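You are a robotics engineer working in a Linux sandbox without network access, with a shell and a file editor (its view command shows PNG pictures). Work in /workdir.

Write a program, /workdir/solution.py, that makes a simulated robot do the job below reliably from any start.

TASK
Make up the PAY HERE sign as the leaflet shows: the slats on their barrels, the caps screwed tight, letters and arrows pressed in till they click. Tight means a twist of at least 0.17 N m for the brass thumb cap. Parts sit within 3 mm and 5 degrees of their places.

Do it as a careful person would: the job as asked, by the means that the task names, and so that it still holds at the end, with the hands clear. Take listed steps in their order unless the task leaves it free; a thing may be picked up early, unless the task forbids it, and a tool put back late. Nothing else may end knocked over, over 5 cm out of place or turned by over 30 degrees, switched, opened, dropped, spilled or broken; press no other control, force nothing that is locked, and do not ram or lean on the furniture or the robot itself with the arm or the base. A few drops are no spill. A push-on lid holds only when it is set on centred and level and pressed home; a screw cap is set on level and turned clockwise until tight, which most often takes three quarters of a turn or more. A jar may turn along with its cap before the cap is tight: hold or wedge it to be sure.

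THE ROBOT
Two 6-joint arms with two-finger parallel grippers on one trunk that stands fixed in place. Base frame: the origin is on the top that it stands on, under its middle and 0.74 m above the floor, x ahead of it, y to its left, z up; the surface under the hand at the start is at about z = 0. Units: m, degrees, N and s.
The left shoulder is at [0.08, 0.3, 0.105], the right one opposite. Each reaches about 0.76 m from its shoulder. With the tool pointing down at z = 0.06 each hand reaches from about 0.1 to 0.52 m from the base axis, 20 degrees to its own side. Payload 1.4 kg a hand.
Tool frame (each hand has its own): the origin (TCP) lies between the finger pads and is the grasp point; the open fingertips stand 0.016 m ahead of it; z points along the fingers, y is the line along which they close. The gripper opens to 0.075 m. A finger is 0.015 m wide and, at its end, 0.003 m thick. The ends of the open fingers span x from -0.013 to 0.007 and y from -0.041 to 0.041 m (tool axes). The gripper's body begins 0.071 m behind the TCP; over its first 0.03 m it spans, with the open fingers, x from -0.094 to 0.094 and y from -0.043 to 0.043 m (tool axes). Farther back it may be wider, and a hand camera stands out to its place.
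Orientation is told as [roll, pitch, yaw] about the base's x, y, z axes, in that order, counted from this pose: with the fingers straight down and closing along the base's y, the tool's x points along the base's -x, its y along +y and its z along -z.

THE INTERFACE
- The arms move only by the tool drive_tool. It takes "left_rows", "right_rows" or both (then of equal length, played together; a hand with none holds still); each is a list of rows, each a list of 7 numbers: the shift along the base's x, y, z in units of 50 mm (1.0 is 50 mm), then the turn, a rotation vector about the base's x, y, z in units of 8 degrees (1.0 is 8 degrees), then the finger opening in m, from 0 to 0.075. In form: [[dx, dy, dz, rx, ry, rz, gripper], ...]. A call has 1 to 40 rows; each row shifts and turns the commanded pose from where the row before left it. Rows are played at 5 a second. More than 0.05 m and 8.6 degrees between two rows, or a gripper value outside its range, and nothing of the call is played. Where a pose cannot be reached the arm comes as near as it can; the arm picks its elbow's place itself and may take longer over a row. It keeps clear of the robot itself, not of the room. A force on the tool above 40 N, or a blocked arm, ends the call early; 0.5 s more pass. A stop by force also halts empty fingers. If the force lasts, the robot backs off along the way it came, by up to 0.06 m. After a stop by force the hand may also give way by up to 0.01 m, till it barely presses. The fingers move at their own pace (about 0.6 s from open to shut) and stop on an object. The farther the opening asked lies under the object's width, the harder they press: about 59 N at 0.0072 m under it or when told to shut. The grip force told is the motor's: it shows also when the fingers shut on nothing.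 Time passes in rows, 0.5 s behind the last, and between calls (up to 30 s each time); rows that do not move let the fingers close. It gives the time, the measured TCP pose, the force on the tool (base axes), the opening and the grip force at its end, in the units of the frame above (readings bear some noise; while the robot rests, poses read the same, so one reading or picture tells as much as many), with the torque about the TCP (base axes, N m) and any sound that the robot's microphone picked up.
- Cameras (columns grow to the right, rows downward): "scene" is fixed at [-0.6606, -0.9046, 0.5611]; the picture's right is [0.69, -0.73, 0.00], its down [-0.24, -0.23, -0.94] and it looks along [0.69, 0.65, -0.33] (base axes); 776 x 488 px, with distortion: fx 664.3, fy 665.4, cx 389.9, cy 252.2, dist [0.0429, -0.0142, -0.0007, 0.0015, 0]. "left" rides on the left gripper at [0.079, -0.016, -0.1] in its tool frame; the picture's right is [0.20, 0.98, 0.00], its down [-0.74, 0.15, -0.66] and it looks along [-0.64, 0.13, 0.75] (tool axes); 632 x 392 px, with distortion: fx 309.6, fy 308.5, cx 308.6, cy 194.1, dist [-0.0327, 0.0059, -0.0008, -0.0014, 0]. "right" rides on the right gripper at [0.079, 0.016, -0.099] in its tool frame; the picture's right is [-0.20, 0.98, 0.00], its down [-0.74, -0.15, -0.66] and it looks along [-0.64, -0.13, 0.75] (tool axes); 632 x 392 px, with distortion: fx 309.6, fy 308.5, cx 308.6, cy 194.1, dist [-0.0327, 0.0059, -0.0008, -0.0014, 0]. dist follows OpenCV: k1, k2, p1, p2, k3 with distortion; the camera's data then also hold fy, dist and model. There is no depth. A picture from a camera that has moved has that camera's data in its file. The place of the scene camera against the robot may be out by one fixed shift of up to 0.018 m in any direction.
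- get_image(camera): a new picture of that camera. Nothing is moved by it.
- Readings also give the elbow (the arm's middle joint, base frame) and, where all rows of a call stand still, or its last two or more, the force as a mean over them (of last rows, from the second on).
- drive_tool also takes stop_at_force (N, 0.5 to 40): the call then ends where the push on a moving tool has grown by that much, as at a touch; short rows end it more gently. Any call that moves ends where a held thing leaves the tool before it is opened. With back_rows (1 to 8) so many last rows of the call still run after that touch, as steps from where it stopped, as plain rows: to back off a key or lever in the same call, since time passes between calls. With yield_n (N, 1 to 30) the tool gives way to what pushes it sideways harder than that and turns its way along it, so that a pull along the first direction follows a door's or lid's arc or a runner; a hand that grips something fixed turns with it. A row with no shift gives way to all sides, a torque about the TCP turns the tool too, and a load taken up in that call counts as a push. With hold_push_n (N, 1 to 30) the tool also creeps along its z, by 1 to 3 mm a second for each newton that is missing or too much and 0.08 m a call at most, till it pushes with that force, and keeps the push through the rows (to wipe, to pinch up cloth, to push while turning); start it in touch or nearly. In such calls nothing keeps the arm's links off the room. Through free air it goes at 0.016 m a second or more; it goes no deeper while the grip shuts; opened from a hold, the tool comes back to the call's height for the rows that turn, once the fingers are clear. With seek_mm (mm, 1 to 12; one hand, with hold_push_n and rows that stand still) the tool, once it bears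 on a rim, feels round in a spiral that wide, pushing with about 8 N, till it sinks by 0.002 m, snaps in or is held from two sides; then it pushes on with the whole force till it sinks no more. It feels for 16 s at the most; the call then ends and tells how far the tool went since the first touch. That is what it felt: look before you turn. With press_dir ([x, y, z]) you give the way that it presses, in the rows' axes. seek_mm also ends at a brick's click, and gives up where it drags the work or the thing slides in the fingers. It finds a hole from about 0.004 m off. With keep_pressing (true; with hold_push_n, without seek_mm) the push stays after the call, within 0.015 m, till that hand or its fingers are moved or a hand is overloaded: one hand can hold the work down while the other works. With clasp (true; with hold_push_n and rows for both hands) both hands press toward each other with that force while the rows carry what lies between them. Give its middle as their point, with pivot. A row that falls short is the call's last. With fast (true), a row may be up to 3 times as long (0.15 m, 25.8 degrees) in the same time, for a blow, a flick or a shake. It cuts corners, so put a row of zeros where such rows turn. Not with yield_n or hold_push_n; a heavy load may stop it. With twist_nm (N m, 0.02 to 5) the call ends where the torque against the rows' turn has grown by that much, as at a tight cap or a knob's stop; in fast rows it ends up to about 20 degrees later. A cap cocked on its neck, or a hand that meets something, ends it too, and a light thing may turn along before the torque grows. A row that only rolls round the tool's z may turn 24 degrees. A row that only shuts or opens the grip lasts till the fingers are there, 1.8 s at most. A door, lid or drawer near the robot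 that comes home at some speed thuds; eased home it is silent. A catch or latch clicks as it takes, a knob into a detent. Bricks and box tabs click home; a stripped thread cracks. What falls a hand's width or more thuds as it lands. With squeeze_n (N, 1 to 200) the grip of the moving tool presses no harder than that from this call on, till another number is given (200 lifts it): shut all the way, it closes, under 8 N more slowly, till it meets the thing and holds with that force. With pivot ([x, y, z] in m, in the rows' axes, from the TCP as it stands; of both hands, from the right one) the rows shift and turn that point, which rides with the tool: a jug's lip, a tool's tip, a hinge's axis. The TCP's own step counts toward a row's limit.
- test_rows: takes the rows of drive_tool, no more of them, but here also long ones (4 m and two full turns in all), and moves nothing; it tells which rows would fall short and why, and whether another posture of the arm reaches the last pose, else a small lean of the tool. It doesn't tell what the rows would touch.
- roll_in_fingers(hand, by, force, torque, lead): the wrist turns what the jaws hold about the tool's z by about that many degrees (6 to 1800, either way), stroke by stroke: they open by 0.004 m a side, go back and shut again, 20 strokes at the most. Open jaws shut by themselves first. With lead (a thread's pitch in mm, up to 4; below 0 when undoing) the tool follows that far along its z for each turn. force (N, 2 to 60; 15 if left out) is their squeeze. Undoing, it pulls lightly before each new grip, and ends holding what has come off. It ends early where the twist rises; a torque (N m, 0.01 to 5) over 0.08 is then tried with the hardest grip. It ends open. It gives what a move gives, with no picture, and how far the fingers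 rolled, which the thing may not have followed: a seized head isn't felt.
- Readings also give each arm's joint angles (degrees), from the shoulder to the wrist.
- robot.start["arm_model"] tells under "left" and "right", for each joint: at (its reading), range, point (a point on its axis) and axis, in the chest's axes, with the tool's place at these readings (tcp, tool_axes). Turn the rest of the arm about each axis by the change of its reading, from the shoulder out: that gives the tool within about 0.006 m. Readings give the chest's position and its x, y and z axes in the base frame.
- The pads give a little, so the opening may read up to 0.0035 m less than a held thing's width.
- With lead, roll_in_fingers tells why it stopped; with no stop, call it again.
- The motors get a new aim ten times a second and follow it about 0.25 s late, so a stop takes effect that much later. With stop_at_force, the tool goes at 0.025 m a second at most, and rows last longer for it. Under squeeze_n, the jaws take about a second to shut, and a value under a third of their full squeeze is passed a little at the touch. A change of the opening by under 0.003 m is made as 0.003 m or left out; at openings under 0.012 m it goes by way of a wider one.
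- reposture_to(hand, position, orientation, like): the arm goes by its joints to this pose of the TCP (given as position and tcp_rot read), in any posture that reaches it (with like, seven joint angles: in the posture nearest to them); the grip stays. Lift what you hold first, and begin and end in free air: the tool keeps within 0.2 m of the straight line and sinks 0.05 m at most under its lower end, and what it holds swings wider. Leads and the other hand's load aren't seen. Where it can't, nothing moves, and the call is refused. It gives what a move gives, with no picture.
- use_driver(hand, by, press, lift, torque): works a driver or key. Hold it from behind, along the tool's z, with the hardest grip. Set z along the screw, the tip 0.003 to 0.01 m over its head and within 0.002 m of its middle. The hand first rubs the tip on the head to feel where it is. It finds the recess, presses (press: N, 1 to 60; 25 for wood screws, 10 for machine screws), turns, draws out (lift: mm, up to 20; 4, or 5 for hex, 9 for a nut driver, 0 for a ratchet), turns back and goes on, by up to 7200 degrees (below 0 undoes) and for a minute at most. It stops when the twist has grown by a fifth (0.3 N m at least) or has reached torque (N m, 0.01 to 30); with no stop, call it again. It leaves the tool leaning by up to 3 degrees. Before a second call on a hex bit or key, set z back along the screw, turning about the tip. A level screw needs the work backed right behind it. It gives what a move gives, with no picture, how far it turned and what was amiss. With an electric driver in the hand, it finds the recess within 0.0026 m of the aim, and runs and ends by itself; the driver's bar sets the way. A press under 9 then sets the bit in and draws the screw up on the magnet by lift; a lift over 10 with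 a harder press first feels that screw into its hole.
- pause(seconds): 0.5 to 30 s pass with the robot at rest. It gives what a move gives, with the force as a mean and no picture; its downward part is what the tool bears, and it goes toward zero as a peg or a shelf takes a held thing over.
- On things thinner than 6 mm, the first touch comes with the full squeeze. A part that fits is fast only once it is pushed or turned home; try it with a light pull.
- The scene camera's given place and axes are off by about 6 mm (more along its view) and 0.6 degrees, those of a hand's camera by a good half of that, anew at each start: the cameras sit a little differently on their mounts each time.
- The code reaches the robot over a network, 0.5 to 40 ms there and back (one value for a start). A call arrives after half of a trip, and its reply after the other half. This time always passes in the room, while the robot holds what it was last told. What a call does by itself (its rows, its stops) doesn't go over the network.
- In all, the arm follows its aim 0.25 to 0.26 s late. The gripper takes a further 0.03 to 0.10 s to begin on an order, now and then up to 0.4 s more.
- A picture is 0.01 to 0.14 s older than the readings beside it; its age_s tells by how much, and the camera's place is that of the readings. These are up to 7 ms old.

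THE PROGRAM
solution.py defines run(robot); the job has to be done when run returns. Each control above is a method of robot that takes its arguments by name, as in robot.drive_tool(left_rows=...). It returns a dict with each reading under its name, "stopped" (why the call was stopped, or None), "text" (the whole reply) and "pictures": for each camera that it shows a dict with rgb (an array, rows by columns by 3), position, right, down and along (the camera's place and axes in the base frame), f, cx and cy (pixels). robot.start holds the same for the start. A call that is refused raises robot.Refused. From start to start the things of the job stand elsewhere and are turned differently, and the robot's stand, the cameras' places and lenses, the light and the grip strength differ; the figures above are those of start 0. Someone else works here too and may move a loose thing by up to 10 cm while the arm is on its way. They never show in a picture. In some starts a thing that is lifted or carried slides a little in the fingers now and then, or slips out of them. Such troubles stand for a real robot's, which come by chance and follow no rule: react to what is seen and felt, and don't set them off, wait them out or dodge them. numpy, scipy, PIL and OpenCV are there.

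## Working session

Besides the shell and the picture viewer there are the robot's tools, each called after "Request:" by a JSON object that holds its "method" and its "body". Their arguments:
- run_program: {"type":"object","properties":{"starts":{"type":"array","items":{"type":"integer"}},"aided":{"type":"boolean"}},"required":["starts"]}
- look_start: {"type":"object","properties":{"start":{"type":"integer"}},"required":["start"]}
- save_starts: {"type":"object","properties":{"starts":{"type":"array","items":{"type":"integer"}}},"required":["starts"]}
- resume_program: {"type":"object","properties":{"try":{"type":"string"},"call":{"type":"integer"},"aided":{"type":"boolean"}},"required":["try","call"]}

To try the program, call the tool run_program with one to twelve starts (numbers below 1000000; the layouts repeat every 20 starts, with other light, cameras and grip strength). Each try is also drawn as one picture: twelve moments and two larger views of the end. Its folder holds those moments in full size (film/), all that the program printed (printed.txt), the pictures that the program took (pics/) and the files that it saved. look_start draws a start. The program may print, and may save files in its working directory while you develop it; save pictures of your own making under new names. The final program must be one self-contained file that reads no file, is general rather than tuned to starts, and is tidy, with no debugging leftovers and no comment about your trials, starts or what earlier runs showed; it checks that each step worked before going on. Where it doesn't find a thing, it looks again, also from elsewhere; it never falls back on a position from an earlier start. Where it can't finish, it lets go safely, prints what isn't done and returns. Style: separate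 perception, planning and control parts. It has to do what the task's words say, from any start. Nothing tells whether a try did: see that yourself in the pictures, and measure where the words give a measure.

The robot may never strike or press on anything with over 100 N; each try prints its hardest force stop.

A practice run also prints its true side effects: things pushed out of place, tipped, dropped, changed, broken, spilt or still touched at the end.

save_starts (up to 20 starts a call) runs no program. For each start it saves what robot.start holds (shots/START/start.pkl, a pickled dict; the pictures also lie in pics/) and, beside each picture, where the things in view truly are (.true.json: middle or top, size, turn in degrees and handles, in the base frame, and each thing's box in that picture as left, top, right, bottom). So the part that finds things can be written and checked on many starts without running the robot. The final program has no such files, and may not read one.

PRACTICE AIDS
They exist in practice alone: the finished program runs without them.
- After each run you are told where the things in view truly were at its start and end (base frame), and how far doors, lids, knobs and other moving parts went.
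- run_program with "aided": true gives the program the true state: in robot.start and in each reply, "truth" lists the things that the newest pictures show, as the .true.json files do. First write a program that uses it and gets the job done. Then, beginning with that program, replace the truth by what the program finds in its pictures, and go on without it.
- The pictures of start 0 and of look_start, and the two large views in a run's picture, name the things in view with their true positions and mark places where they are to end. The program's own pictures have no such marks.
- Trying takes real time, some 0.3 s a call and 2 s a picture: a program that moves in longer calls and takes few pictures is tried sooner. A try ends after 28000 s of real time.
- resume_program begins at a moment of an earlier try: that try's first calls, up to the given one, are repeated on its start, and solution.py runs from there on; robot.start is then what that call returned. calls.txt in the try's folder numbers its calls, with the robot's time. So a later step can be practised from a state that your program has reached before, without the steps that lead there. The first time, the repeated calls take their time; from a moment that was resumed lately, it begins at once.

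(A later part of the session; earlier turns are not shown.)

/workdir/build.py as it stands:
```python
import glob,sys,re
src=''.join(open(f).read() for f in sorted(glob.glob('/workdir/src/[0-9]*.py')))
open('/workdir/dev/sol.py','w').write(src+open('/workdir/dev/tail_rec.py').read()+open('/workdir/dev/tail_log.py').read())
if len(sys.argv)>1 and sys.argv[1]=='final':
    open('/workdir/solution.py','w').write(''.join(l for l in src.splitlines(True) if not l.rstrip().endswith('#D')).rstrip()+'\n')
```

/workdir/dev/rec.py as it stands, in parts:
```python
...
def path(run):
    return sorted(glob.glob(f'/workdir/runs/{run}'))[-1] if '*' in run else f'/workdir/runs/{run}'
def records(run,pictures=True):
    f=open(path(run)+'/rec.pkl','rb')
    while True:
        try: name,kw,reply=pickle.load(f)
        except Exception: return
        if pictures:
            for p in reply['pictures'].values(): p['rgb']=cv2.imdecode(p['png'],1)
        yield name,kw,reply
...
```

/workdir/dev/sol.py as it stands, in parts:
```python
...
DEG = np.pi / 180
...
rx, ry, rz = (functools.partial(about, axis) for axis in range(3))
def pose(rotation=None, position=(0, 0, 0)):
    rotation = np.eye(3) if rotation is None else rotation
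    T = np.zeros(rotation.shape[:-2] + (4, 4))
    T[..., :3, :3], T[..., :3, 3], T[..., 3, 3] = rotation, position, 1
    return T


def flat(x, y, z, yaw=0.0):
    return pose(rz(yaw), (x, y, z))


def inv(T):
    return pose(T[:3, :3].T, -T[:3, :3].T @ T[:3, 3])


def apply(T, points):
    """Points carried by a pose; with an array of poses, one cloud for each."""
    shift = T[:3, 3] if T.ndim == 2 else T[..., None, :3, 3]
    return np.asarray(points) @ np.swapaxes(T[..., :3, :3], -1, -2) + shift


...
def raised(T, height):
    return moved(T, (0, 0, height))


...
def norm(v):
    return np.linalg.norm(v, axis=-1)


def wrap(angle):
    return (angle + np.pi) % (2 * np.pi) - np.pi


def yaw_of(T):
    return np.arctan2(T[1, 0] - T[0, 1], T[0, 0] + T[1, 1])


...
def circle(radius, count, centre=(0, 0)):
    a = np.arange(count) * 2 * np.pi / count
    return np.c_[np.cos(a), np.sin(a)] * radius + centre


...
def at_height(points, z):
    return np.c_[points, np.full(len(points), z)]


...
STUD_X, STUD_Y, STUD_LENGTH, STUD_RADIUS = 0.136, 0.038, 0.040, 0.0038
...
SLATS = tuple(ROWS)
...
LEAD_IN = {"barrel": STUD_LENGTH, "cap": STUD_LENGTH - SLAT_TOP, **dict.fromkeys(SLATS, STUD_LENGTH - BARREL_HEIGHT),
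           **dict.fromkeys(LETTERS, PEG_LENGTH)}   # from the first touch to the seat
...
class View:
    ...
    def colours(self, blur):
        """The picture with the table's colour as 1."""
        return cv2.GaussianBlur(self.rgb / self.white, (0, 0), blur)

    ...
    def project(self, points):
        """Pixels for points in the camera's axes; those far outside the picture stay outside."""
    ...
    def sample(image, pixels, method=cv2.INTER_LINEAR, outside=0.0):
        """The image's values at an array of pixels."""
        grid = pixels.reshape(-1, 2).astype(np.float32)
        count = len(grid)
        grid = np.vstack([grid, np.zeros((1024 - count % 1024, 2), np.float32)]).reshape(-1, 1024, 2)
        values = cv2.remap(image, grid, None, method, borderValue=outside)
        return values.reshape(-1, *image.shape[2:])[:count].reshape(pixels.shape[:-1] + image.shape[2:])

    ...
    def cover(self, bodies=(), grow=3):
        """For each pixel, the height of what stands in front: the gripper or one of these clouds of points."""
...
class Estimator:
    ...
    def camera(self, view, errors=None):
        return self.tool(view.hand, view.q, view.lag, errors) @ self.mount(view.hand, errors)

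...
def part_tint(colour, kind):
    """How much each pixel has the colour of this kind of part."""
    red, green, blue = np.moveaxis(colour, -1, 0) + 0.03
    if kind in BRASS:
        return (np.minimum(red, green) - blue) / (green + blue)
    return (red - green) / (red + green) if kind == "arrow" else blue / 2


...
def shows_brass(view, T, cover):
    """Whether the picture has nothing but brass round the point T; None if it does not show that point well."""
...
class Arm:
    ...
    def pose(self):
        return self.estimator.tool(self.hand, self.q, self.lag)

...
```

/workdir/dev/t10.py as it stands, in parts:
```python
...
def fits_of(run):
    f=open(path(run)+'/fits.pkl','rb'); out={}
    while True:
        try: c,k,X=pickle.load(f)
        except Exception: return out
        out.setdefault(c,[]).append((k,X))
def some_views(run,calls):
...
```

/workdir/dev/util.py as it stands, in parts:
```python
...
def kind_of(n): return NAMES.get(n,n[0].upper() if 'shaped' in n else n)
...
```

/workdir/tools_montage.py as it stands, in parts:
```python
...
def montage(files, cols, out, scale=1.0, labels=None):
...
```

```bash
cd /workdir && cat src/50_finding.py
```

```text
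# =====================================================================
# Perception: finding things without knowing where they are
# =====================================================================

def disc(diameter):
    size = int(diameter) // 2 * 2 + 1
    return cv2.getStructuringElement(cv2.MORPH_ELLIPSE, (size, size))


@dataclass
class Grid:
    """A level raster; rows run along x and columns along y."""
    corner: np.ndarray
    shape: tuple
    pace: float

    def points(self, z):
        cells = np.moveaxis(np.indices(self.shape), 0, -1) * self.pace + self.corner
        return np.dstack([cells, np.full(self.shape, z)])

    def cells(self, points):
        return np.round((np.asarray(points)[..., :2] - self.corner) / self.pace).astype(int)

    def value(self, image, points):
        cells = np.clip(self.cells(np.nan_to_num(points)), 0, np.array(self.shape) - 1)
        return image[cells[..., 0], cells[..., 1]]

    def hull(self, points, margin=0.0):
        """The mask of the cells under the points' hull."""
        mask = np.zeros(self.shape, np.uint8)
        outline = cv2.convexHull(self.cells(points)[:, ::-1].astype(np.int32))
        cv2.fillConvexPoly(mask, outline, 1)
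        cv2.polylines(mask, [outline], True, 1, int(2 * margin / self.pace) + 1)
        return mask > 0


BENCH = Grid(np.array([-0.15, -0.9]), (240, 450), 0.004)
FINE = Grid(BENCH.corner, (480, 900), 0.002)


def steep(view, points):
    """Which points the camera looks down on, from not too far."""
    sight = view.camera[:3, 3] - points
    return (sight[..., 2] > 0.5 * norm(sight)) & (norm(sight) < 0.55)


def from_above(view, image, grid, z, cover):
    """The image laid out on the grid at the height z, and where it is known."""
    points = grid.points(z)
    inside = apply(inv(view.camera), points)
    return view.sample(image, view.project(inside)), view.shows(cover, inside) & steep(view, points)


def table_colour(views):
    """The commonest pale colour ahead of the robot."""
    ahead = Grid(np.array([0.1, -0.5]), (40, 100), 0.01)
    colours = np.vstack([colour[known] for colour, known in (
        from_above(view, view.rgb, ahead, 0, view.cover(grow=6)) for view in views)]).astype(np.float32) + 1
    pale = colours[colours.max(axis=1) < 1.45 * colours.min(axis=1)]
    return np.median(pale[pale[:, 1] > 0.7 * np.percentile(pale[:, 1], 75)], axis=0)


def dark_spots(view, cover, z):
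    """Where on a top at the height z there are small black discs."""
    red = view.colours(0.7)[..., 0]
    around = cv2.morphologyEx(red, cv2.MORPH_OPEN, disc(3))
    around = cv2.morphologyEx(around, cv2.MORPH_CLOSE, disc(np.clip(4.5 / (view.camera[2, 3] - z), 11, 41)))
    dark = ((red < 0.62 * around) & (around > 0.35)).astype(np.uint8)
    _, _, stats, centres = cv2.connectedComponentsWithStats(dark)
    width, height, area = stats[1:, 2:].T
    good = (area >= 4) & (area > 0.5 * width * height) & (width < 2.5 * height) & (height < 2.5 * width)
    if not good.any():
        return np.zeros((0, 2))
    points = view.ground(centres[1:][good], z)
    return points[steep(view, points) & view.shows(cover, apply(inv(view.camera), points)), :2]


def slat_guesses(slat, spots, count=3):
    """Poses that lay the slat's holes on the most spots, each as x, y, yaw and scale."""
    holes = np.vstack([peg_holes(slat), [(-STUD_X, 0), (STUD_X, 0)]]) @ (1, 1j)
    spots = spots[:90] @ (1, 1j)
    a, b = np.triu_indices(len(holes), 1)
    i, j = np.nonzero(np.abs(np.abs(spots[:, None] - spots) - 0.11) < 0.06)
    factor = (spots[j] - spots[i])[:, None] / (holes[b] - holes[a])
    pair, model = np.nonzero(np.abs(np.abs(factor) - 1) < 0.08)
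    factor = factor[pair, model]
    origin = spots[i[pair]] - factor * holes[a[model]]
    if not len(origin):
        return []
    laid = origin[:, None] + factor[:, None] * holes
    miss, nearest = cKDTree(np.c_[spots.real, spots.imag]).query(np.dstack([laid.real, laid.imag]),
                                                                 distance_upper_bound=0.003)
    merit = np.clip(1 - (miss / 0.004) ** 2, 0, 1).sum(axis=1)
    guesses = []
    while len(guesses) < count and merit.max() > 4.2:
        best = np.argmax(merit)
        met = np.isfinite(miss[best])
        turned, middle = np.polyfit(holes[met], spots[nearest[best, met]], 1)
        guesses.append((middle.real, middle.imag, np.angle(turned), abs(turned)))
        merit[(np.abs(origin - middle) < 0.01) & (np.abs(factor - turned) < 0.2)] = merit[best] = 0
    return guesses


def find_slat(view, slat, heights):
    """The slat's fit in this picture, found by the pattern of its holes at about one of these heights."""
    eye, cover = view.camera[:3, 3], view.cover()
    for z in heights:
        for x, y, yaw, scale in slat_guesses(slat, dark_spots(view, cover, z)):
            T = flat(*(eye + (np.array([x, y, z]) - eye) / scale), yaw)
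            fit = fit_edges(view, functools.partial(model_edges, slat), inv(view.camera) @ T, spread(5, 10, 4, 3), cover,
                            (4, 3, 2, 1.5, 1.5))
            if fit and fit.found > 0.7 and fit.shown > 0.3:
                return fit
    return None


def plate_guess(views):
    """The rough pose of the biggest green patch; its far side is the top, unless the marks show on the near one."""
    votes = np.zeros(BENCH.shape)
    for view in views:
        colour, known = from_above(view, view.colours(1.5), BENCH, PLATE_SIZE[2], view.cover())
        green = (colour[..., 1] > 1.25 * colour[..., 0]) & (colour[..., 1] > 0.2)
        votes += known * np.where(green, 1, -0.6)
    patch = cv2.morphologyEx((votes > 0).astype(np.uint8), cv2.MORPH_OPEN, np.ones((2, 2), np.uint8))
    count, labels, stats, _ = cv2.connectedComponentsWithStats(cv2.morphologyEx(patch, cv2.MORPH_CLOSE, disc(5)))
    if count < 2:
        return None
    points = BENCH.points(0)[labels == 1 + np.argmax(stats[1:, cv2.CC_STAT_AREA])][:, :2]
    middle, size, angle = cv2.minAreaRect(points.astype(np.float32))
    if abs(max(size) - PLATE_SIZE[0]) > 0.04 or abs(min(size) - PLATE_SIZE[1]) > 0.04:
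        return None
    yaw = (angle * DEG + (np.pi / 2 if size[0] < size[1] else 0)) % np.pi
    near, far = (flat(*middle, PLATE_SIZE[2], yaw - turned) for turned in (0, np.pi))
    marks = [sum(best_match(view, lambda eye: PLATE_MARKS, inv(view.camera) @ jiggled(T, 0.008, 0.001), view.cover())[1] ** 3
                 for view in views) for T in (near, far)]
    return near if marks[0] > 1.5 * marks[1] else far


def leaflet_pose(grey):
    """Where the leaflet stands, told by its foot: a long dark line between the table and the paler paper."""
    along = np.linspace(-0.5, 0.5, 40) * (LEAFLET_WIDTH - 0.02)
    ends = [(x, side * (LEAFLET_WIDTH / 2 + inward), -np.sign(inward) / 12) for x in (0.012, 0.02, 0.028)
            for side in (-1, 1) for inward in (-0.02, -0.012, 0.016, 0.024)]
    pattern = np.array([(x, y, weight / 40) for y in along for x, weight in ((-0.016, 0.6), (-0.004, -2), (0.012, 1.4))] + ends)
    middles = Grid(np.array([0.35, -0.4]), (90, 200), BENCH.pace).points(0)[..., :2].reshape(-1, 2)
    best = (0.15, None)
    for yaw in np.arange(-12, 12.1, 1) * DEG:
        score = BENCH.value(grey, middles[:, None] + pattern[:, :2] @ rz(yaw)[:2, :2].T) @ pattern[:, 2]
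        if score.max() > best[0]:
            best = (score.max(), flat(*middles[np.argmax(score)], 0, yaw))
    return best[1]


def leaflet_edges(eye):
    """The leaflet's two sides: of its flat foot if seen from outside, else of its leaning sheet."""
    sides = []
    for side in (-1, 1):
        corner = np.array([0, side * LEAFLET_WIDTH / 2, 0])
        way = (1, 0, 0) if (eye - corner)[1] * side > 0 else (np.sin(LEAFLET_LEAN), 0, np.cos(LEAFLET_LEAN))
        sides.append(line_edges(corner, corner + 0.1 * np.array(way), (0, side, 0), 0.004, LIGHT_FALLS))
    return Edges.join(sides)


def centred_leaflet(views, T):
    """The leaflet's pose, shifted along its foot till its sides meet the pictures'."""
    shifts = np.arange(-0.02, 0.0201, 0.001)
    scores = np.zeros(len(shifts))
    for view in views:
        cover = view.cover()
        for k, shift in enumerate(shifts):
            X = inv(view.camera) @ T @ flat(0, shift, 0)
            edges = leaflet_edges(inv(X)[:3, 3])
            seen = view.shows(cover, apply(X, edges.points))
            scores[k] += np.sum(seen * np.tanh(view.change(*view.trace(edges, X), edges.mix) / 5))
    return T @ flat(0, shifts[np.argmax(np.convolve(scores, np.ones(3), "same"))], 0)


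def fixed_heights(views, flat_things):
    """The height map of what stands on the bench and is no part: boxes, leaflet, letter holder and the robot's feet."""
    total, seen, brown = np.zeros(BENCH.shape), np.zeros(BENCH.shape), np.ones(BENCH.shape, bool)
    for view in views:
        colour, known = from_above(view, view.colours(1.0), BENCH, 0, view.cover(grow=6))
        total, seen = total + known * colour[..., 1], seen + known
        brown &= ~known | (colour[..., 0] > 1.3 * colour[..., 2])
    taken = np.any([BENCH.hull(points, 0.016) for points in flat_things], axis=0)
    brown = cv2.morphologyEx((brown & (seen > 0) & ~taken).astype(np.uint8), cv2.MORPH_CLOSE, disc(3))
    count, labels = cv2.connectedComponents(cv2.morphologyEx(brown, cv2.MORPH_OPEN, np.ones((2, 2), np.uint8)))
    spots = np.vstack([dark_spots(view, view.cover(), PEGBOARD_HEIGHT) for view in views])
    holes = np.bincount(BENCH.value(labels, spots), minlength=count)
    cells = BENCH.points(0)
    heights = np.zeros(BENCH.shape)
    for label in range(1, count):
        patch = cells[labels == label][:, :2].astype(np.float32)
        area = len(patch) * BENCH.pace ** 2
        if holes[label] > 12 and 0.02 < area < 0.05:
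            heights[BENCH.hull(cv2.boxPoints(cv2.minAreaRect(patch)))] = PEGBOARD_HEIGHT
        elif area > 0.003:
            heights[BENCH.hull(patch) if area < 0.07 else labels == label] = BOX_HEIGHT
    grey = np.where((seen > 0) & ~taken & (heights == 0), total / np.maximum(seen, 1), 1.0)
    leaflet = leaflet_pose(np.clip(grey, 0.55, 1.4))
    cells = FINE.points(0)
    heights = BENCH.value(heights, cells).astype(np.float32)
    if leaflet is not None:
        behind, aside, _ = np.moveaxis(apply(inv(centred_leaflet(views, leaflet)), cells), -1, 0)
        under = (behind > -0.004) & (np.abs(aside) < LEAFLET_WIDTH / 2 + 0.001)
        heights[under] = np.minimum(0.02 + behind[under] / np.tan(LEAFLET_LEAN), 0.35)
    for hand in HANDS:
        offset = cells - BASE[hand]
        heights[(np.abs(offset[..., 0]) < 0.04) & (np.abs(offset[..., 1]) < 0.105)] = 0.004
        heights[norm(offset[..., :2]) < 0.045] = 0.16
    heights[norm(cells[..., :2]) < 0.056] = 0.04
    heights[(cells[..., 0] < 0) & (np.abs(cells[..., 1]) < 0.03)] = 0.06
    return heights


def part_tint(colour, kind):
    """How much each pixel has the colour of this kind of part."""
    red, green, blue = np.moveaxis(colour, -1, 0) + 0.03
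    if kind in BRASS:
        return (np.minimum(red, green) - blue) / (green + blue)
    return (red - green) / (red + green) if kind == "arrow" else blue / 2


def part_seeds(view, mask):
    """Points where the picture has a small white, red or brass patch within the mask, each with the kinds it may be."""
    colour = view.colours(1.0)
    per_metre = view.focal[0] / max(view.camera[2, 3] - 0.02, 0.1)
    white = tuple(kind for kind in LETTERS if kind != "arrow")
    seeds = []
    for kinds, width, least, contrast in ((white, 0.022, 0.8, 0.085), (("arrow",), 0.045, 0.6, 0.1), (BRASS, 0.042, 0.6, 0.11)):
        tint = part_tint(colour, kinds[0])
        size = int(width * per_metre)
        patches = cv2.morphologyEx(tint, cv2.MORPH_TOPHAT, np.ones((size, size), np.uint8)) > contrast
        patches &= mask & (tint > {white: 0.5, ("arrow",): 0.19, BRASS: 0.17}[kinds])
        patches = cv2.morphologyEx(patches.astype(np.uint8), cv2.MORPH_OPEN, disc(0.0035 * per_metre))
        _, _, stats, centres = cv2.connectedComponentsWithStats(patches)
        centres = centres[1:][stats[1:, cv2.CC_STAT_AREA] > least * 1e-4 * per_metre ** 2]
        points = view.ground(centres, 0.016) if len(centres) else []
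        seeds += [(point, kinds) for point in points if steep(view, point)]
    return seeds


STENCIL, STENCIL_YAWS = Grid(np.full(2, -0.030), (41, 41), 0.0015), np.arange(0, 360, 7.5) * DEG


@functools.lru_cache(maxsize=None)
def stencils(kind):
    """For each yaw, +1 inside the letter and -1 in a band around it."""
    fine = Grid(STENCIL.corner - 0.0005, (123, 123), 0.0005)
    result = []
    for yaw in STENCIL_YAWS:
        shape = np.zeros(fine.shape, np.uint8)
        cv2.fillPoly(shape, [fine.cells(ring @ rz(yaw)[:2, :2].T)[:, ::-1].astype(np.int32) for ring in OUTLINES[kind]], 1)
        signed = 2.0 * shape - cv2.dilate(shape, disc(17))
        result.append(cv2.resize(signed, STENCIL.shape, interpolation=cv2.INTER_AREA).ravel())
    return np.array(result, np.float32)


def letter_guesses(view, point, kinds, z, count=3):
    """The kinds, places and yaws whose stencils agree best with the picture round this point."""
    patch = Grid(point[:2] + STENCIL.corner - 10 * STENCIL.pace, (61, 61), STENCIL.pace)
    tint = view.sample(part_tint(view.colours(0.8), kinds[0]), view.pixels(patch.points(z)))
    windows = np.lib.stride_tricks.sliding_window_view(tint, STENCIL.shape).reshape(21 * 21, -1).T
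    guesses = []
    for kind in kinds:
        signed = stencils(kind)
        weight = np.abs(signed) / np.abs(signed).sum(axis=1, keepdims=True)
        centred = np.sign(signed) - np.sum(weight * np.sign(signed), axis=1, keepdims=True)
        variance = (weight @ windows ** 2 - (weight @ windows) ** 2 + 1e-4) * np.sum(weight * centred ** 2, axis=1)[:, None]
        agreement = (weight * centred) @ windows / np.sqrt(variance)
        for _ in range(2):
            turned, window = np.unravel_index(np.argmax(agreement), agreement.shape)
            middle = point[:2] + (np.array(divmod(window, 21)) - 10) * STENCIL.pace
            guesses.append((float(agreement.max()), kind, *middle, STENCIL_YAWS[turned]))
            agreement[np.abs(wrap(STENCIL_YAWS - STENCIL_YAWS[turned])) < 40 * DEG] = -1
    guesses.sort(reverse=True)
    return [guess[1:] for guess in guesses[:count] if guess[0] > max(0.5, guesses[0][0] - 0.12)]


def measure(view, kind, guess, cover, shift=0.003, turned=6 * DEG):
    """The pose and fit of a part that lies near the pose guess."""
    on_slat = kind in BRASS and guess[2, 3] > PLATE_SIZE[2] + SLAT_TOP   # brass mirrors the wood
    edges_from = functools.partial(outline_edges if on_slat else model_edges, kind)
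    expected = inv(view.camera) @ guess
    pace = max(1.3 * norm(expected[:3, 3]) / view.focal[0], shift / 10)
    yaws = (0,) if kind in BRASS else np.linspace(-turned, turned, 2 * int(turned / (3 * DEG)) + 1)
    start, _ = best_match(view, edges_from, inv(view.camera) @ jiggled(guess, shift, pace, yaws), cover)
    fit = fit_edges(view, edges_from, start, spread(5, 0.6, 3 if kind in LEAN else 0.7, 8), cover, (3, 2, 1.5))
    return (view.camera @ fit.X, fit) if fit else (guess, None)


def shows_brass(view, T, cover):
    """Whether the picture has nothing but brass round the point T; None if it does not show that point well."""
    points = apply(T, at_height(np.vstack([(0, 0), circle(0.0015, 6), circle(0.003, 10)]), 0))
    inside = apply(inv(view.camera), points)
    if not np.all(view.shows(cover, inside) & steep(view, points) & (norm(inside) < 0.35)):
        return None
    tints = np.sort(part_tint(view.sample(view.colours(0.6), view.project(inside)), "cap"))
    log('    stud tint', tints[:3] * 100, norm(inside[0]))  #D
    return bool(tints[1] > 0.15)


def quality(fit):
    if fit is None:
        return 0.0
    return fit.found * min(1.0, 0.1 + fit.shown) - 0.3 * max(0.0, fit.scatter - 0.2) - min(0.1, 0.002 * fit.strain)


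PAD_MIDDLE = pose(None, (0, 0, 0.011))


def in_fingers(view, kind, last, anchor, firm=True):
    """How a held part sits in the tool's axes, and whether it has slid from the pose anchor; None if it is not seen."""
    edges_from, cover, camera = functools.partial(outline_edges, kind), view.cover(grow=2), inv(view.mount)

    def fit_from(start, prior, sigma):
        lever = adjoint(inv(prior) @ PAD_MIDDLE) * np.r_[sigma[:3] * MM, sigma[3:] * DEG]
        return fit_edges(view, edges_from, camera @ start, lever @ lever.T, cover, (6, 4, 3, 2, 1.5), camera @ prior)

    def merit(fit):
        return fit.found - 0.003 * fit.strain if fit and fit.found > 0.5 else -1

    loose = np.array([3, 0.4, 3, 0.6, 6, 0.8] if firm else [3, 1.5, 3, 6, 6, 6])
    steady = fit_from(last, anchor, np.array([1, 0.4, 0.6, 0.6, 1.5 if kind in SLATS + tuple(LEAN) else 0.7, 0.8]) if firm else loose)
    slid = None
    if merit(steady) < 0.88:
        swings = np.linspace(-1, 1, 13) * (9 if kind in SLATS else 24) * DEG
        slides = np.array([pose(ry(swing), (x * MM, 0, z * MM)) for x in range(-9, 10) for swing in swings for z in range(-6, 7, 2)])
        start = inv(camera) @ best_match(view, edges_from, camera @ PAD_MIDDLE @ slides @ inv(PAD_MIDDLE) @ last, cover)[0]
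        slid = fit_from(start, blend(start, last, 0.3), loose)
    log('    in_fingers', kind, *[f and (round(f.found, 2), round(f.strain)) for f in (steady, slid)], slid and mm(difference(PAD_MIDDLE, view.mount @ slid.X @ inv(last) @ PAD_MIDDLE)))  #D
    if merit(slid) > max(merit(steady) + 0.15, 0.6):
        return view.mount @ slid.X, True
    return (view.mount @ steady.X, False) if merit(steady) > 0.3 else None
```

```bash
cd /workdir/dev && cat util.py | head -60; cat t19.py | head -40; cat sm.py; cat lg.sh; cat tail_log.py
```

```text
import sys,json; sys.path.insert(0,'/workdir')
from sol import *
from rec import *
from tools_montage import montage
np.set_printoptions(precision=2,suppress=True,linewidth=220)
def load_views(run):
    est=Estimator(); out=[]; R=None
    class Rb: pass
    for i,(n,k,r) in enumerate(records(run)):
        if n=='start':
            rb=Rb(); rb.start=r; arms={h:Arm(rb,h,est) for h in HANDS}
        elif 'left_position' in r:
            for h in HANDS:
                if h+'_rows' in k or k.get('hand')==h: arms[h].note(r)
        if n=='get_image' and k['camera'] in HANDS:
            a=arms[k['camera']]; v=View(a.hand,r['pictures'][a.hand],a.opening,a.lag); a.q=v.q; v.call=i; out.append(v)
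    return out
def overlay(view,items,scale=2,mask=None):
    im=cv2.resize(view.rgb[...,::-1].copy(),None,fx=scale,fy=scale,interpolation=cv2.INTER_CUBIC)
    for kind,X,*c in items:
        e=model_edges(kind,inv(X)[:3,3]) if kind else finger_edges(inv(X)[:3,3],view.opening)
        for p in view.project(apply(X,e.points)):
            if abs(p).max()<2000: cv2.circle(im,tuple(np.round(((p+0.5)*scale-0.5)*16).astype(int)),12,c[0] if c else (255,0,255),-1,cv2.LINE_AA,4)
    return im[::-1,::-1].copy()
def truth(start):
    out=[]
    for f in glob.glob(f'/workdir/shots/{start%20}/pics/*.true.json'):
        for t in json.load(open(f))['things']:
            if not any(np.allclose(t['centre'],o['centre'],atol=0.002) for o in out): out.append(t)
    return out
def cal_views(s):
    import pickle
    V=load_views(f'007_start{s}')
    for v,(c,m,w) in zip(V,pickle.load(open(f'/workdir/tmp/cams{s}.pkl','rb'))): v.camera,v.mount,v.white=c,m,w
    return V,pickle.load(open(f'/workdir/tmp/obs{s}.pkl','rb'))[2]
NAMES={'brass barrel':'barrel','brass thumb cap':'cap','red arrow':'arrow','oak slat':'oak','walnut slat':'walnut'}
def kind_of(n): return NAMES.get(n,n[0].upper() if 'shaped' in n else n)
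def gauge(w,s):
    T={kind_of(t['name']):t for t in truth(s)}; a=np.array([complex(*w.estimator.poses[k][:2,3]) for k in SLATS]); b=np.array([complex(*T[k]['centre'][:2]) for k in SLATS])
    f=(b[1]-b[0])/(a[1]-a[0]); f/=abs(f); o=b.mean()-f*a.mean(); return flat(o.real,o.imag,0,np.angle(f))
NEEDED=Counter(s.kind for s in World().slots)
from t18 import *
cases=[(0,.64,-.29),(19,.62,-.29),(8,.6,.26),(15,.59,.48),(18,.6,.42),(6,.63,-.3)]
ims=[];lab=[]
for s,x,y in cases:
    w=load(s); V=load_views(f'{"007" if s<10 else "011"}_start{s}')
    for v in V: w.estimator.refresh(v)
    p=np.array([x,y,0.0]); V=[v for v in V if v.shows(v.cover(),apply(inv(v.camera),p[None]))[0]]; V.sort(key=lambda v:norm((v.pixels(p)-v.centre)*(1,1.6))+norm(v.camera[:3,3]-p)*600)
    g=Grid(np.array([x-0.14,y-0.14]),(400,400),0.0007)
    for v in (V*2)[:2]:
        im=v.sample(v.rgb,v.pixels(g.points(0)))[...,::-1].copy(); H=BENCH.value(w.fixed,g.points(0))>0
        im[cv2.morphologyEx(H.astype(np.uint8),cv2.MORPH_GRADIENT,np.ones((2,2),np.uint8))>0]=(255,0,255)
        ims.append(im[::-1,::-1].copy()); lab.append(f'{s} {np.round(v.camera[:3,3],2)}')
montage(ims,4,'/workdir/tmp/a.png',labels=lab,scale=1)
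"""sm.py NNN [starts]: one line of trips and setbacks per start"""
import sys,glob,re,itertools
for d in sorted(glob.glob(f'/workdir/runs/{sys.argv[1]}_start*'),key=lambda d:int(d.split('start')[-1])):
    if len(sys.argv)>2 and d.split('start')[-1] not in sys.argv[2:]: continue
    out=[]
    for l in open(d+'/log.txt'):
        w=l.split()
        if len(w)<3: continue
        if w[2]=='PLAN': out.append((w[3]+('>' if 'STAGED' in l else ''),w[0]))
        elif w[2]=='SETBACK': out.append(('!'+'_'.join(x for x in w[3:] if x not in('the','in','it','as','does','is','should','of'))[:26],w[0]))
        elif w[2]=='SEARCH': out.append(('s',w[0]))
        elif 'STOP' in l and 'torque' not in l and 'left the tool' not in l and 'on nothing' not in l: out.append(('#stop',w[0]))
        elif 'out of reach' in l: out.append(('#reach',w[0]))
        elif 'SLID' in l: out.append(('~',w[0]))
    txt=[]
    for k,g in itertools.groupby(out,key=lambda x:x[0]):
        g=list(g); txt.append(k+(f'*{len(g)}' if len(g)>1 else '')+(f'@{g[0][1][1:]}' if k[0] in '!#~' else ''))
    print(d.split('/')[-1],' '.join(txt)[:int(__import__('os').environ.get('W',600))])
#!/bin/bash
# lg.sh run from to [grep -v pattern]
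awk -v a=$2 -v b=$3 '{c=substr($1,2)+0} c>=a&&c<=b' /workdir/runs/$1/log.txt | grep -v -E "${4:-XXXX}" | sed -E 's/ +/ /g; s/\[ /[/g; s/ t[0-9]+ / /' | cut -c1-${W:-150}

np.set_printoptions(precision=1, suppress=True, linewidth=200)
_LOG = {'file': None, 'robot': None}
def said(r):
    keep=[l for l in r['text'].splitlines() if not l.startswith(('t:','left_','right_','chest','stops so','left joints','right joints','truth'))]
    return ' | '.join(keep)+(' STOP '+str(r['stopped']) if r['stopped'] else '')
def log(*a):
    r = _LOG['robot']
    print(f'c{getattr(r, "_count", 0)} t{getattr(r, "_t", 0):.0f}', *[f'{x:.2f}' if isinstance(x, float) else x for x in a], file=_LOG['file'], flush=True)
def mm(T):
    if T is None: return None
    v = difference(np.eye(4), T) if np.ndim(T) == 2 else np.asarray(T)
    return np.r_[v[:3] * 1000, v[3:] / DEG]
def log_fit(view, kind, X):
    if _LOG.get('fits'):
        import pickle
        pickle.dump((getattr(_LOG['robot'], '_count', 0), kind, X), _LOG['fits']); _LOG['fits'].flush()
def begin(robot):
    robot = _Recorder(robot); _LOG.update(file=open('log.txt', 'w'), robot=robot, fits=open('fits.pkl', 'wb')); cv2.setNumThreads(1)
    return robot
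def checkpoint(worker, name):
    log('STEP', name)
```

```bash
cd /workdir && cat src/20_parts.py | cut -c1-200; cat src/45_estimator.py
```

```text
# =====================================================================
# The parts and the plan of the sign (the leaflet)
#
# Every part has its origin in the middle of its top face, with x to the
# right and y to the top of the finished sign.
# =====================================================================

PLATE_SIZE = (0.330, 0.170, 0.018)
SLAT_SIZE = (0.300, 0.056, 0.012)
STUD_X, STUD_Y, STUD_LENGTH, STUD_RADIUS = 0.136, 0.038, 0.040, 0.0038
BARREL_RADIUS, BARREL_HEIGHT, BORE_RADIUS = 0.010, 0.020, 0.0044
CAP_RADIUS, CAP_HEIGHT = 0.0125, 0.0145
LETTER_BODY, PEG_LENGTH, PEG_HOLE_RADIUS, END_HOLE_RADIUS = 0.012, 0.008, 0.0023, 0.0043
PEGBOARD_HEIGHT, BOX_HEIGHT, LEAFLET_WIDTH, LEAFLET_LEAN = 0.012, 0.07, 0.42, 15 * DEG
LETTER_PITCH, LETTER_ROUNDING, PLATE_ROUNDING = 0.048, 0.0005, 0.002
SLAT_TOP = BARREL_HEIGHT + SLAT_SIZE[2]   # above the plate
ROWS = {"oak": ("arrow", "P", "A", "Y", "arrow"), "walnut": ("H", "E", "R", "E")}
ROW_Y = {"oak": STUD_Y, "walnut": -STUD_Y}
STUDS = [(x, y) for y in (STUD_Y, -STUD_Y) for x in (-STUD_X, STUD_X)]

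# Outlines in mm, anticlockwise round the material; then the two pegs.
OUTLINES = {
    "arrow": [[(0, -22), (17.1, -1.4), (6.2, -1.4), (6.2, 22), (-6.2, 22), (-6.2, -1.4), (-17.1, -1.4)]],
    "P": [[(-16, -22), (-5.6, -22), (-5.6, -5.3), (2, -5.3), (7.3, -4.4), (11.9, -1.6), (15, 3), (16, 8.4),
           (15, 13.7), (11.9, 18.3), (7.3, 21.1), (2, 22), (-16, 22)],
          [(-5.6, 3.7), (-5.6, 13), (2, 13), (5.3, 11.7), (6.6, 8.4), (5.3, 5), (2, 3.7)]],
    "A": [[(-19.2, -22), (-8.4, -22), (-6, -13.3), (6, -13.3), (8.4, -22), (19.2, -22), (5.8, 22), (-5.8, 22)],
          [(-3.5, -5.3), (0, 6.1), (3.5, -5.3)]],
    "Y": [[(-5.15, -22), (5.15, -22), (5.15, -3.1), (18.55, 22), (7.4, 22), (0, 8.9), (-7.4, 22), (-18.55, 22),
           (-5.15, -3.1)]],
    "H": [[(-16.3, -22), (-5.9, -22), (-5.9, -4.5), (5.9, -4.5), (5.9, -22), (16.3, -22), (16.3, 22), (5.9, 22),
           (5.9, 4.5), (-5.9, 4.5), (-5.9, 22), (-16.3, 22)]],
    "E": [[(-14.4, -22), (14.4, -22), (14.4, -13), (-4, -13), (-4, -4.5), (11.4, -4.5), (11.4, 4.5), (-4, 4.5),
           (-4, 13), (14.4, 13), (14.4, 22), (-14.4, 22)]],
    "R": [[(-16.8, -22), (-6.4, -22), (-6.4, -5), (-2.6, -5), (5.4, -22), (16.8, -22), (7.7, -3.3), (11.6, -0.8),
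           (14.4, 3.3), (15.4, 8.5), (14.4, 13.7), (11.3, 18.3), (6.7, 21.1), (1.4, 22), (-16.8, 22)],
          [(-6.4, 4), (-6.4, 13), (1.4, 13), (4.7, 11.7), (6, 8.5), (4.7, 5.3), (1.4, 4)]],
}
PEGS = {
    "arrow": [(0, 15), (0, -10)], "P": [(1.1, 17.5), (-10.9, -16)], "A": [(0, 14), (12, -16)],
    "Y": [(9.6, 16), (0, -16)], "H": [(-11, 15), (11, -15)], "E": [(6.8, 17.5), (-9.2, -16)],
    "R": [(-11.5, 16), (8.7, -16.4)],
}
OUTLINES = {kind: [np.array(ring) * MM for ring in rings] for kind, rings in OUTLINES.items()}
PEGS = {kind: np.array(pegs) * MM for kind, pegs in PEGS.items()}
LETTERS = tuple(OUTLINES)
BRASS = ("barrel", "cap")
SLATS = tuple(ROWS)
LEAN = {"A": 15 * DEG, "Y": 16 * DEG}   # these two tip over their pegs on a bare top
HEIGHT = {"plate": PLATE_SIZE[2], "barrel": BARREL_HEIGHT, "cap": CAP_HEIGHT,
          **dict.fromkeys(SLATS, SLAT_SIZE[2]), **dict.fromkeys(LETTERS, LETTER_BODY + PEG_LENGTH)}
LEAD_IN = {"barrel": STUD_LENGTH, "cap": STUD_LENGTH - SLAT_TOP, **dict.fromkeys(SLATS, STUD_LENGTH - BARREL_HEIGHT),
           **dict.fromkeys(LETTERS, PEG_LENGTH)}   # from the first touch to the seat
THREAD_PITCH, THREAD_LENGTH = 0.00125, 0.005


def letter_x(slat, index):
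    return (index - (len(ROWS[slat]) - 1) / 2) * LETTER_PITCH


def peg_holes(slat):
    return np.vstack([PEGS[kind] + (letter_x(slat, i), 0) for i, kind in enumerate(ROWS[slat])])


def footprint(kind):
    if kind in LETTERS:
        return OUTLINES[kind][0]
    if kind in BRASS:
        return circle(BARREL_RADIUS if kind == "barrel" else CAP_RADIUS, 16)
    return rectangle(*(PLATE_SIZE if kind == "plate" else SLAT_SIZE)[:2])


def corners(kind):
    """Points whose hull holds the part's body."""
    depth = LETTER_BODY if kind in LETTERS else HEIGHT[kind]
    return np.vstack([at_height(footprint(kind), 0), at_height(footprint(kind), -depth)])


def resting(kind, x, y, yaw, floor=0.0):
    """The pose in which a part comes to rest on a level top."""
    T = flat(x, y, floor + HEIGHT[kind], yaw)
    if kind not in LEAN:
        return T
    high, low = at_height(PEGS[kind], -HEIGHT[kind])
    axis = (low - high) / norm(low - high)
    hinge = pose(None, high + np.cross(axis, (0, 0, 1)) * 0.002)
    return T @ hinge @ pose(turn(axis * LEAN[kind])) @ inv(hinge)


# =====================================================================
# Perception: where the hands, the plate and the slats truly are
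#
# The readings come from the motors and are off by some degrees. A Kalman
# filter learns each arm's errors from pictures of the plate and the slats.
# =====================================================================

OFFSETS, PLAY, SAG, MOUNT, STAND, DRIFT = slice(0, 6), 6, slice(7, 10), slice(10, 16), slice(16, 22), slice(22, 28)
ARM_SPREAD = np.r_[np.array([0.6, 0.7, 0.5, 2.5, 1.5, 2.2, 0.06, 0.2, 0.1, 0.3]) * DEG, spread(1.8, 3.6, 0.35, 0.35),
                   np.array([10, 3, 2.5]) * MM, np.array([0.4, 1.0, 0.1]) * DEG, spread(0.5, 0.5, 0.15, 0.15)]
USUAL_PLAY = 0.12 * DEG
LANDMARKS = ("plate",) + SLATS


class Estimator:
    def __init__(self):
        size = len(ARM_SPREAD)
        self.errors = {hand: np.zeros(size) for hand in HANDS}
        self.poses = {}
        self.place = {hand: slice(i * size, (i + 1) * size) for i, hand in enumerate(HANDS)}
        self.place.update({name: slice(2 * size + 6 * i, 2 * size + 6 * i + 6) for i, name in enumerate(LANDMARKS)})
        self.P = np.diag(np.r_[ARM_SPREAD, ARM_SPREAD, np.zeros(6 * len(LANDMARKS))] ** 2)
        self.last_q = {}

    @staticmethod
    def _joint_errors(q, lag, errors):
        result = np.zeros(q.shape) + errors[OFFSETS]
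        result[..., 0] -= (USUAL_PLAY + errors[PLAY]) * lag
        result[..., 1:4] += errors[SAG] * (np.sin(np.cumsum(q[..., 1:4], axis=-1) - (0, ELBOW_BEND, 0)) - (0, 1, 0))
        return result

    @staticmethod
    def _stand(hand, errors):
        return pose(None, BASE[hand]) @ step(errors[STAND]) @ pose(None, -BASE[hand])

    def tool(self, hand, q, lag, errors=None):
        """The true pose of the tool at the joint readings q."""
        errors = self.errors[hand] if errors is None else errors
        return self._stand(hand, errors) @ forward(hand, q + self._joint_errors(q, lag, errors)) @ step(errors[DRIFT])

    def joints(self, hand, T, lag=0.0):
        """The joint readings at which the tool truly has the pose T, or an array of poses."""
        errors = self.errors[hand]
        q = inverse(hand, inv(self._stand(hand, errors)) @ T @ inv(step(errors[DRIFT])))
        return q - self._joint_errors(q - errors[OFFSETS], lag, errors)

    def limits(self, hand):
        """The least and the greatest joint readings; a joint that reads too little meets its stop sooner."""
        offsets = self.errors[hand][OFFSETS]
        return np.maximum(JOINT_LOW, JOINT_LOW + 1 * DEG - offsets), np.minimum(JOINT_HIGH, JOINT_HIGH - 1 * DEG - offsets)

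    def mount(self, hand, errors=None):
        return CAMERA_MOUNT[hand] @ step((self.errors[hand] if errors is None else errors)[MOUNT])

    def camera(self, view, errors=None):
        return self.tool(view.hand, view.q, view.lag, errors) @ self.mount(view.hand, errors)

    def refresh(self, view):
        view.camera, view.mount = self.camera(view), self.mount(view.hand)

    def admit(self, view):
        """Takes up a new picture: what the model leaves unexplained fades with the way gone."""
        way = norm(view.q - self.last_q.get(view.hand, view.q))
        self.last_q[view.hand] = view.q
        kept = 0.85 * np.exp(-way / (25 * DEG))
        drift = np.arange(len(self.P))[self.place[view.hand]][DRIFT]
        self.errors[view.hand][DRIFT] *= kept
        self.P[drift] *= kept
        self.P[:, drift] *= kept
        self.P[drift, drift] += (1 - kept ** 2) * ARM_SPREAD[DRIFT] ** 2
        self.refresh(view)

    def put(self, name, T, sigma):
        """Sets a landmark anew."""
        self.poses[name] = T
        self.P[self.place[name]] = self.P[:, self.place[name]] = 0
        self.loosen([name], sigma)

    def loosen(self, names, sigma):
        """Allows for these landmarks having moved, all as one."""
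        share = np.zeros((len(self.P), 6))
        for name in names:
            share[self.place[name]] = adjoint(inv(self.poses[name]) @ self.poses[names[0]]) * sigma
        self.P += share @ share.T

    def _predict(self, view, name):
        """A landmark's pose in the camera (the fingers', for name None) and its derivative by the state."""
        H = np.zeros((6, len(self.P)))
        arm = H[:, self.place[view.hand]]
        if name is None:
            X = inv(self.mount(view.hand))
            arm[:, MOUNT] = -adjoint(inv(X))
            return X, H
        camera = self.camera(view)
        X = inv(camera) @ self.poses[name]
        for k, nudge in enumerate(np.eye(len(ARM_SPREAD)) * 1e-6):
            D = inv(camera) @ self.camera(view, self.errors[view.hand] + nudge)
            arm[:, k] = np.array([*D[:3, 3], D[2, 1], D[0, 2], D[1, 0]]) / 1e-6
        H = -adjoint(inv(X)) @ H
        H[:, self.place[name]] = np.eye(6)
        return X, H

    def expect(self, view, name):
        """The expected pose in the camera, with its covariance."""
        X, H = self._predict(view, name)
        return X, H @ self.P @ H.T + np.eye(6) * 1e-10

    def surprise(self, view, name, fit):
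        X, covariance = self.expect(view, name)
        miss = fit.weight @ difference(fit.X, X) + fit.misfit
        return float(miss @ np.linalg.solve(fit.weight @ covariance @ fit.weight.T + np.eye(6), miss))

    def observe(self, view, name, fit):
        taken = np.zeros(len(self.P))
        for _ in range(2):
            X, H = self._predict(view, name)
            H = fit.weight @ H
            gain = self.P @ H.T @ np.linalg.inv(H @ self.P @ H.T + np.eye(6))
            change = gain @ (H @ taken - fit.weight @ difference(fit.X, X) - fit.misfit) - taken
            taken += change
            for hand in HANDS:
                self.errors[hand] += change[self.place[hand]]
            for mark in self.poses:
                self.poses[mark] = self.poses[mark] @ step(change[self.place[mark]])
        rest = np.eye(len(self.P)) - gain @ H
        self.P = rest @ self.P @ rest.T + gain @ gain.T
        self.refresh(view)
```

```bash
cd /workdir/dev && cat rec.py | head -40; cat > t20.py <<'E'
from t10 import *
import sol
res=[]
sol.log=lambda *a:None
for s in eval(sys.argv[1]):
    run=f'012_start{s}'; F=fits_of(run)
    TR={}; state={}
    caps=[]
    for i,(n,k,r) in enumerate(records(run,False)):
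        if n=='get_image' and r.get('truth'): TR[i]=r['truth']
    calls=[c for c in F if c in TR and any(k in SLATS for k,_ in F[c]) and all(any(kind_of(t['name'])==sl and abs(t['centre'][2]-0.044)<0.002 for t in TR[c]) for sl in SLATS)]
    calls=calls[::max(1,len(calls)//70)]
    if not calls: continue
    for v in some_views(run,calls):
        for k,X in F[v.call]:
            if k not in SLATS: continue
            t=[t for t in TR[v.call] if kind_of(t['name'])==k][0]
            T=flat(*t['centre'][:2],0.05,t['yaw']*DEG)
            if abs(wrap(yaw_of(v.camera@X)-yaw_of(T)))>1: T=T@pose(rz(np.pi))
            v.camera=T@inv(X)
            for x in (-STUD_X,STUD_X):
                p=apply(T,(x,0,0)); near=[t['centre'] for t in TR[v.call] if kind_of(t['name'])=='cap' and norm(np.array(t['centre'][:2])-p[:2])<0.04]
                on=[c for c in near if norm(c[:2]-p[:2])<0.004 and 0.055<c[2]<0.063]
                if near and not on: continue
                TT=raised(T@flat(x,0,0),LEAD_IN['cap'])
                points = apply(TT, at_height(np.vstack([(0, 0), circle(0.0015, 6), circle(0.003, 10)]), 0)); inside=apply(inv(v.camera),points)
                if shows_brass(v,TT,v.cover(grow=5)) is None: continue
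                tints=np.sort(part_tint(v.sample(v.colours(0.6), v.project(inside)), "cap"))
                res.append((s,v.call,bool(on),tints[1],norm(inside[0])))
R=np.array(res,float)
for s in np.unique(R[:,0]):
    for on in (0,1):
        Q=R[(R[:,0]==s)&(R[:,2]==on)]
        if len(Q): print(int(s),on,len(Q),np.percentile(Q[:,3],[0,5,50,95,100])*100, [(int(q[1]),round(q[3],2),round(q[4],2)) for q in Q if (q[3]>0.15)!=on][:6])
E
timeout 560 python3 t20.py "range(10)"
```

```text
import pickle,cv2,glob,numpy as np
def path(run):
    return sorted(glob.glob(f'/workdir/runs/{run}'))[-1] if '*' in run else f'/workdir/runs/{run}'
def records(run,pictures=True):
    f=open(path(run)+'/rec.pkl','rb')
    while True:
        try: name,kw,reply=pickle.load(f)
        except Exception: return
        if pictures:
            for p in reply['pictures'].values(): p['rgb']=cv2.imdecode(p['png'],1)
        yield name,kw,reply
class Done(BaseException): pass
class Replay:
    class Refused(Exception): pass
    def __init__(s,run):
        s.it=records(run); s.start=next(s.it)[2]; s._count=0
    def __getattr__(s,name):
        def call(**k):
            try: n,kw,r=next(s.it)
            except StopIteration: raise Done('end of record')
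            s._count+=1
            if n!=name or k.get('camera')!=kw.get('camera'): raise Done(f'call {s._count}: {name} but recorded {n}')
            return r
        return call
0 0 33 [-9.45 -9.3  -8.26 -6.62  8.03] []
0 1 17 [28.75 29.02 32.64 41.7  42.64] []
1 0 30 [-10.12  -8.95  -1.01  15.9   34.55] [(329, np.float64(0.16), np.float64(0.27)), (377, np.float64(0.35), np.float64(0.16)), (394, np.float64(0.16), np.float64(0.33))]
2 1 18 [29.04 30.41 35.54 42.81 46.1 ] []
3 0 36 [-10.36  -8.79  -0.98   7.16  18.78] [(679, np.float64(0.19), np.float64(0.34))]
3 1 60 [-11.71 -10.11  32.27  41.14  41.95] [(483, np.float64(0.02), np.float64(0.3)), (569, np.float64(0.03), np.float64(0.3)), (628, np.float64(-0.1), np.float64(0.27)), (630, np.float64(0.12), np.float64(0.17)), (656, np.float64(0.14), np.float64(0.25)), (656, np.float64(-0.11), np.float64(0.21))]
4 0 25 [-9.53 -9.44 -9.14 -8.27 -7.16] []
4 1 57 [24.23 27.7  34.13 38.57 40.99] []
6 0 33 [-9.77 -9.18 -0.75 21.96 30.7 ] [(373, np.float64(0.16), np.float64(0.32)), (376, np.float64(0.16), np.float64(0.32)), (382, np.float64(0.31), np.float64(0.32)), (438, np.float64(0.16), np.float64(0.27)), (452, np.float64(0.16), np.float64(0.31)), (474, np.float64(0.31), np.float64(0.32))]
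6 1 14 [29.59 31.12 35.81 39.91 39.98] []
7 0 24 [-9.63 -9.46 -8.94 -1.13 -0.46] []
7 1 46 [-12.51  -1.35  33.07  43.36  43.84] [(718, np.float64(-0.01), np.float64(0.28)), (718, np.float64(0.15), np.float64(0.26)), (720, np.float64(-0.13), np.float64(0.24)), (793, np.float64(-0.01), np.float64(0.31)), (806, np.float64(-0.12), np.float64(0.24))]
8 0 25 [-9.   -8.98 -8.43 -7.87 -7.85] []
8 1 43 [29.24 30.6  32.15 44.13 44.62] []
9 0 15 [-9.22 -9.09 -8.7  -7.54 -6.57] []
9 1 95 [22.38 28.04 32.15 42.32 45.16] []
```

```bash
cd /workdir/dev && cat > t21.py <<'E'
from t10 import *
import sol
sol.log=lambda *a:None
ims=[];lab=[]
for s,calls in eval(sys.argv[1]).items():
    run=f'012_start{s}'; F=fits_of(run)
    for v in some_views(run,calls):
        for k,X in F[v.call]:
            if k not in SLATS: continue
            v.camera=flat(0.3,0,0.05)@inv(X)
            for x in (-STUD_X,STUD_X):
                TT=raised(flat(0.3+x,0,0.05),LEAD_IN['cap'])
                points = apply(TT, at_height(np.vstack([(0, 0), circle(0.0015, 6), circle(0.003, 10)]), 0)); inside=apply(inv(v.camera),points)
                if shows_brass(v,TT,v.cover(grow=5)) is None: continue
                tints=np.sort(part_tint(v.sample(v.colours(0.6), v.project(inside)), "cap"))
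                px=v.project(inside); c=px[0]
                M=np.array([[4,0,100-4*c[0]],[0,4,100-4*c[1]]],np.float32)
                im=cv2.warpAffine(v.rgb[...,::-1].copy(),M,(200,200),flags=cv2.INTER_CUBIC)
                for p in px: cv2.circle(im,tuple(np.round((p-c)*4+100).astype(int)),1,(255,0,255),-1)
                ims.append(im); lab.append(f'{s}:{v.call} {tints[1]:.2f}')
montage(ims,7,'/workdir/tmp/a.png',labels=lab,scale=1)
E
python3 t21.py "{1:[329,377,394],3:[483,569,628,679],6:[373,382,438,474],7:[718,720,793]}"
```

```text
(no output)
```

View /workdir/tmp/a.png

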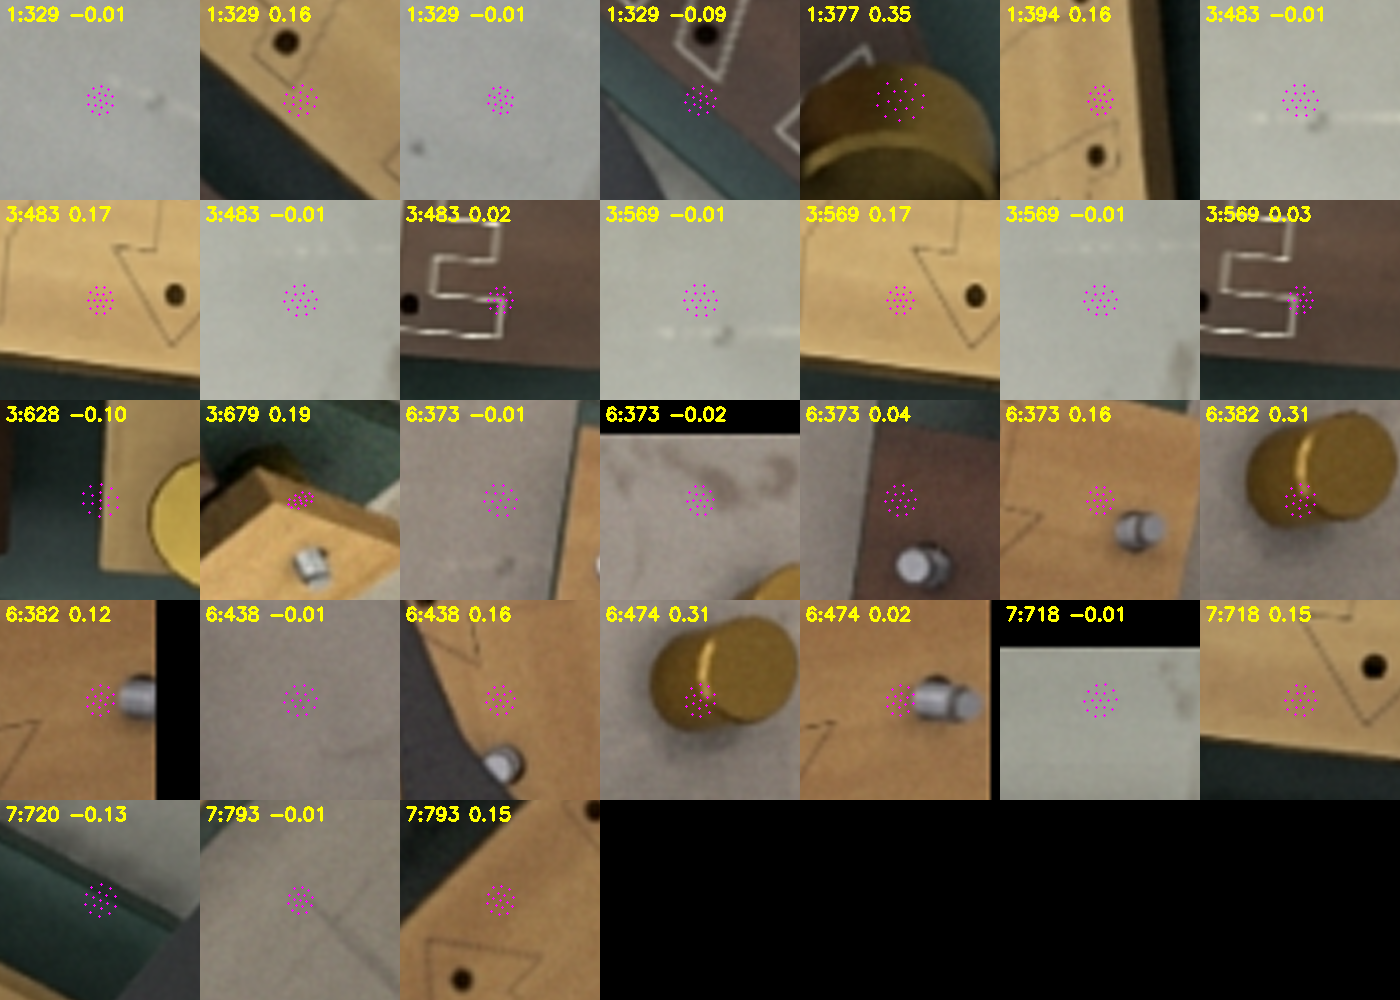

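```bash
cd /workdir && cat dev/ed.py && python3 - <<'E'
import sys; sys.path.insert(0,'dev')
p='src/50_finding.py'; s=open(p).read()
s=s.replace('''    """Whether the picture has nothing but brass round the point T; None if it does not show that point well."""''','''    """Whether the picture has brass round the point T rather than steel; None if it does not tell."""''')
s=s.replace('''    return bool(tints[1] > 0.15)
''','''    return True if tints[1] > 0.21 else False if tints[1] < 0.05 else None
''')
open(p,'w').write(s)
E
python3 build.py && cp dev/sol.py solution.py && grep -n "0.21" solution.py
```

```text
def sub(f,a,b,n=1):
    f='/workdir/src/'+f if not f.startswith('/') else f
    s=open(f).read(); assert s.count(a)>=1,(f,a); assert n!=1 or s.count(a)==1,(f,a,s.count(a)); open(f,'w').write(s.replace(a,b))
def between(f,a,b,new):
    f='/workdir/src/'+f; s=open(f).read(); i=s.index(a); j=s.index(b,i) if b else len(s); open(f,'w').write(s[:i]+new+s[j:])
311:             to_line(points, (-0.003, 0, 0.05), (-0.217, 0, 0.55)) - 0.053, to_box(points, 0, (0.053, 0.053, 0.062))]
1098:    return True if tints[1] > 0.21 else False if tints[1] < 0.05 else None
```

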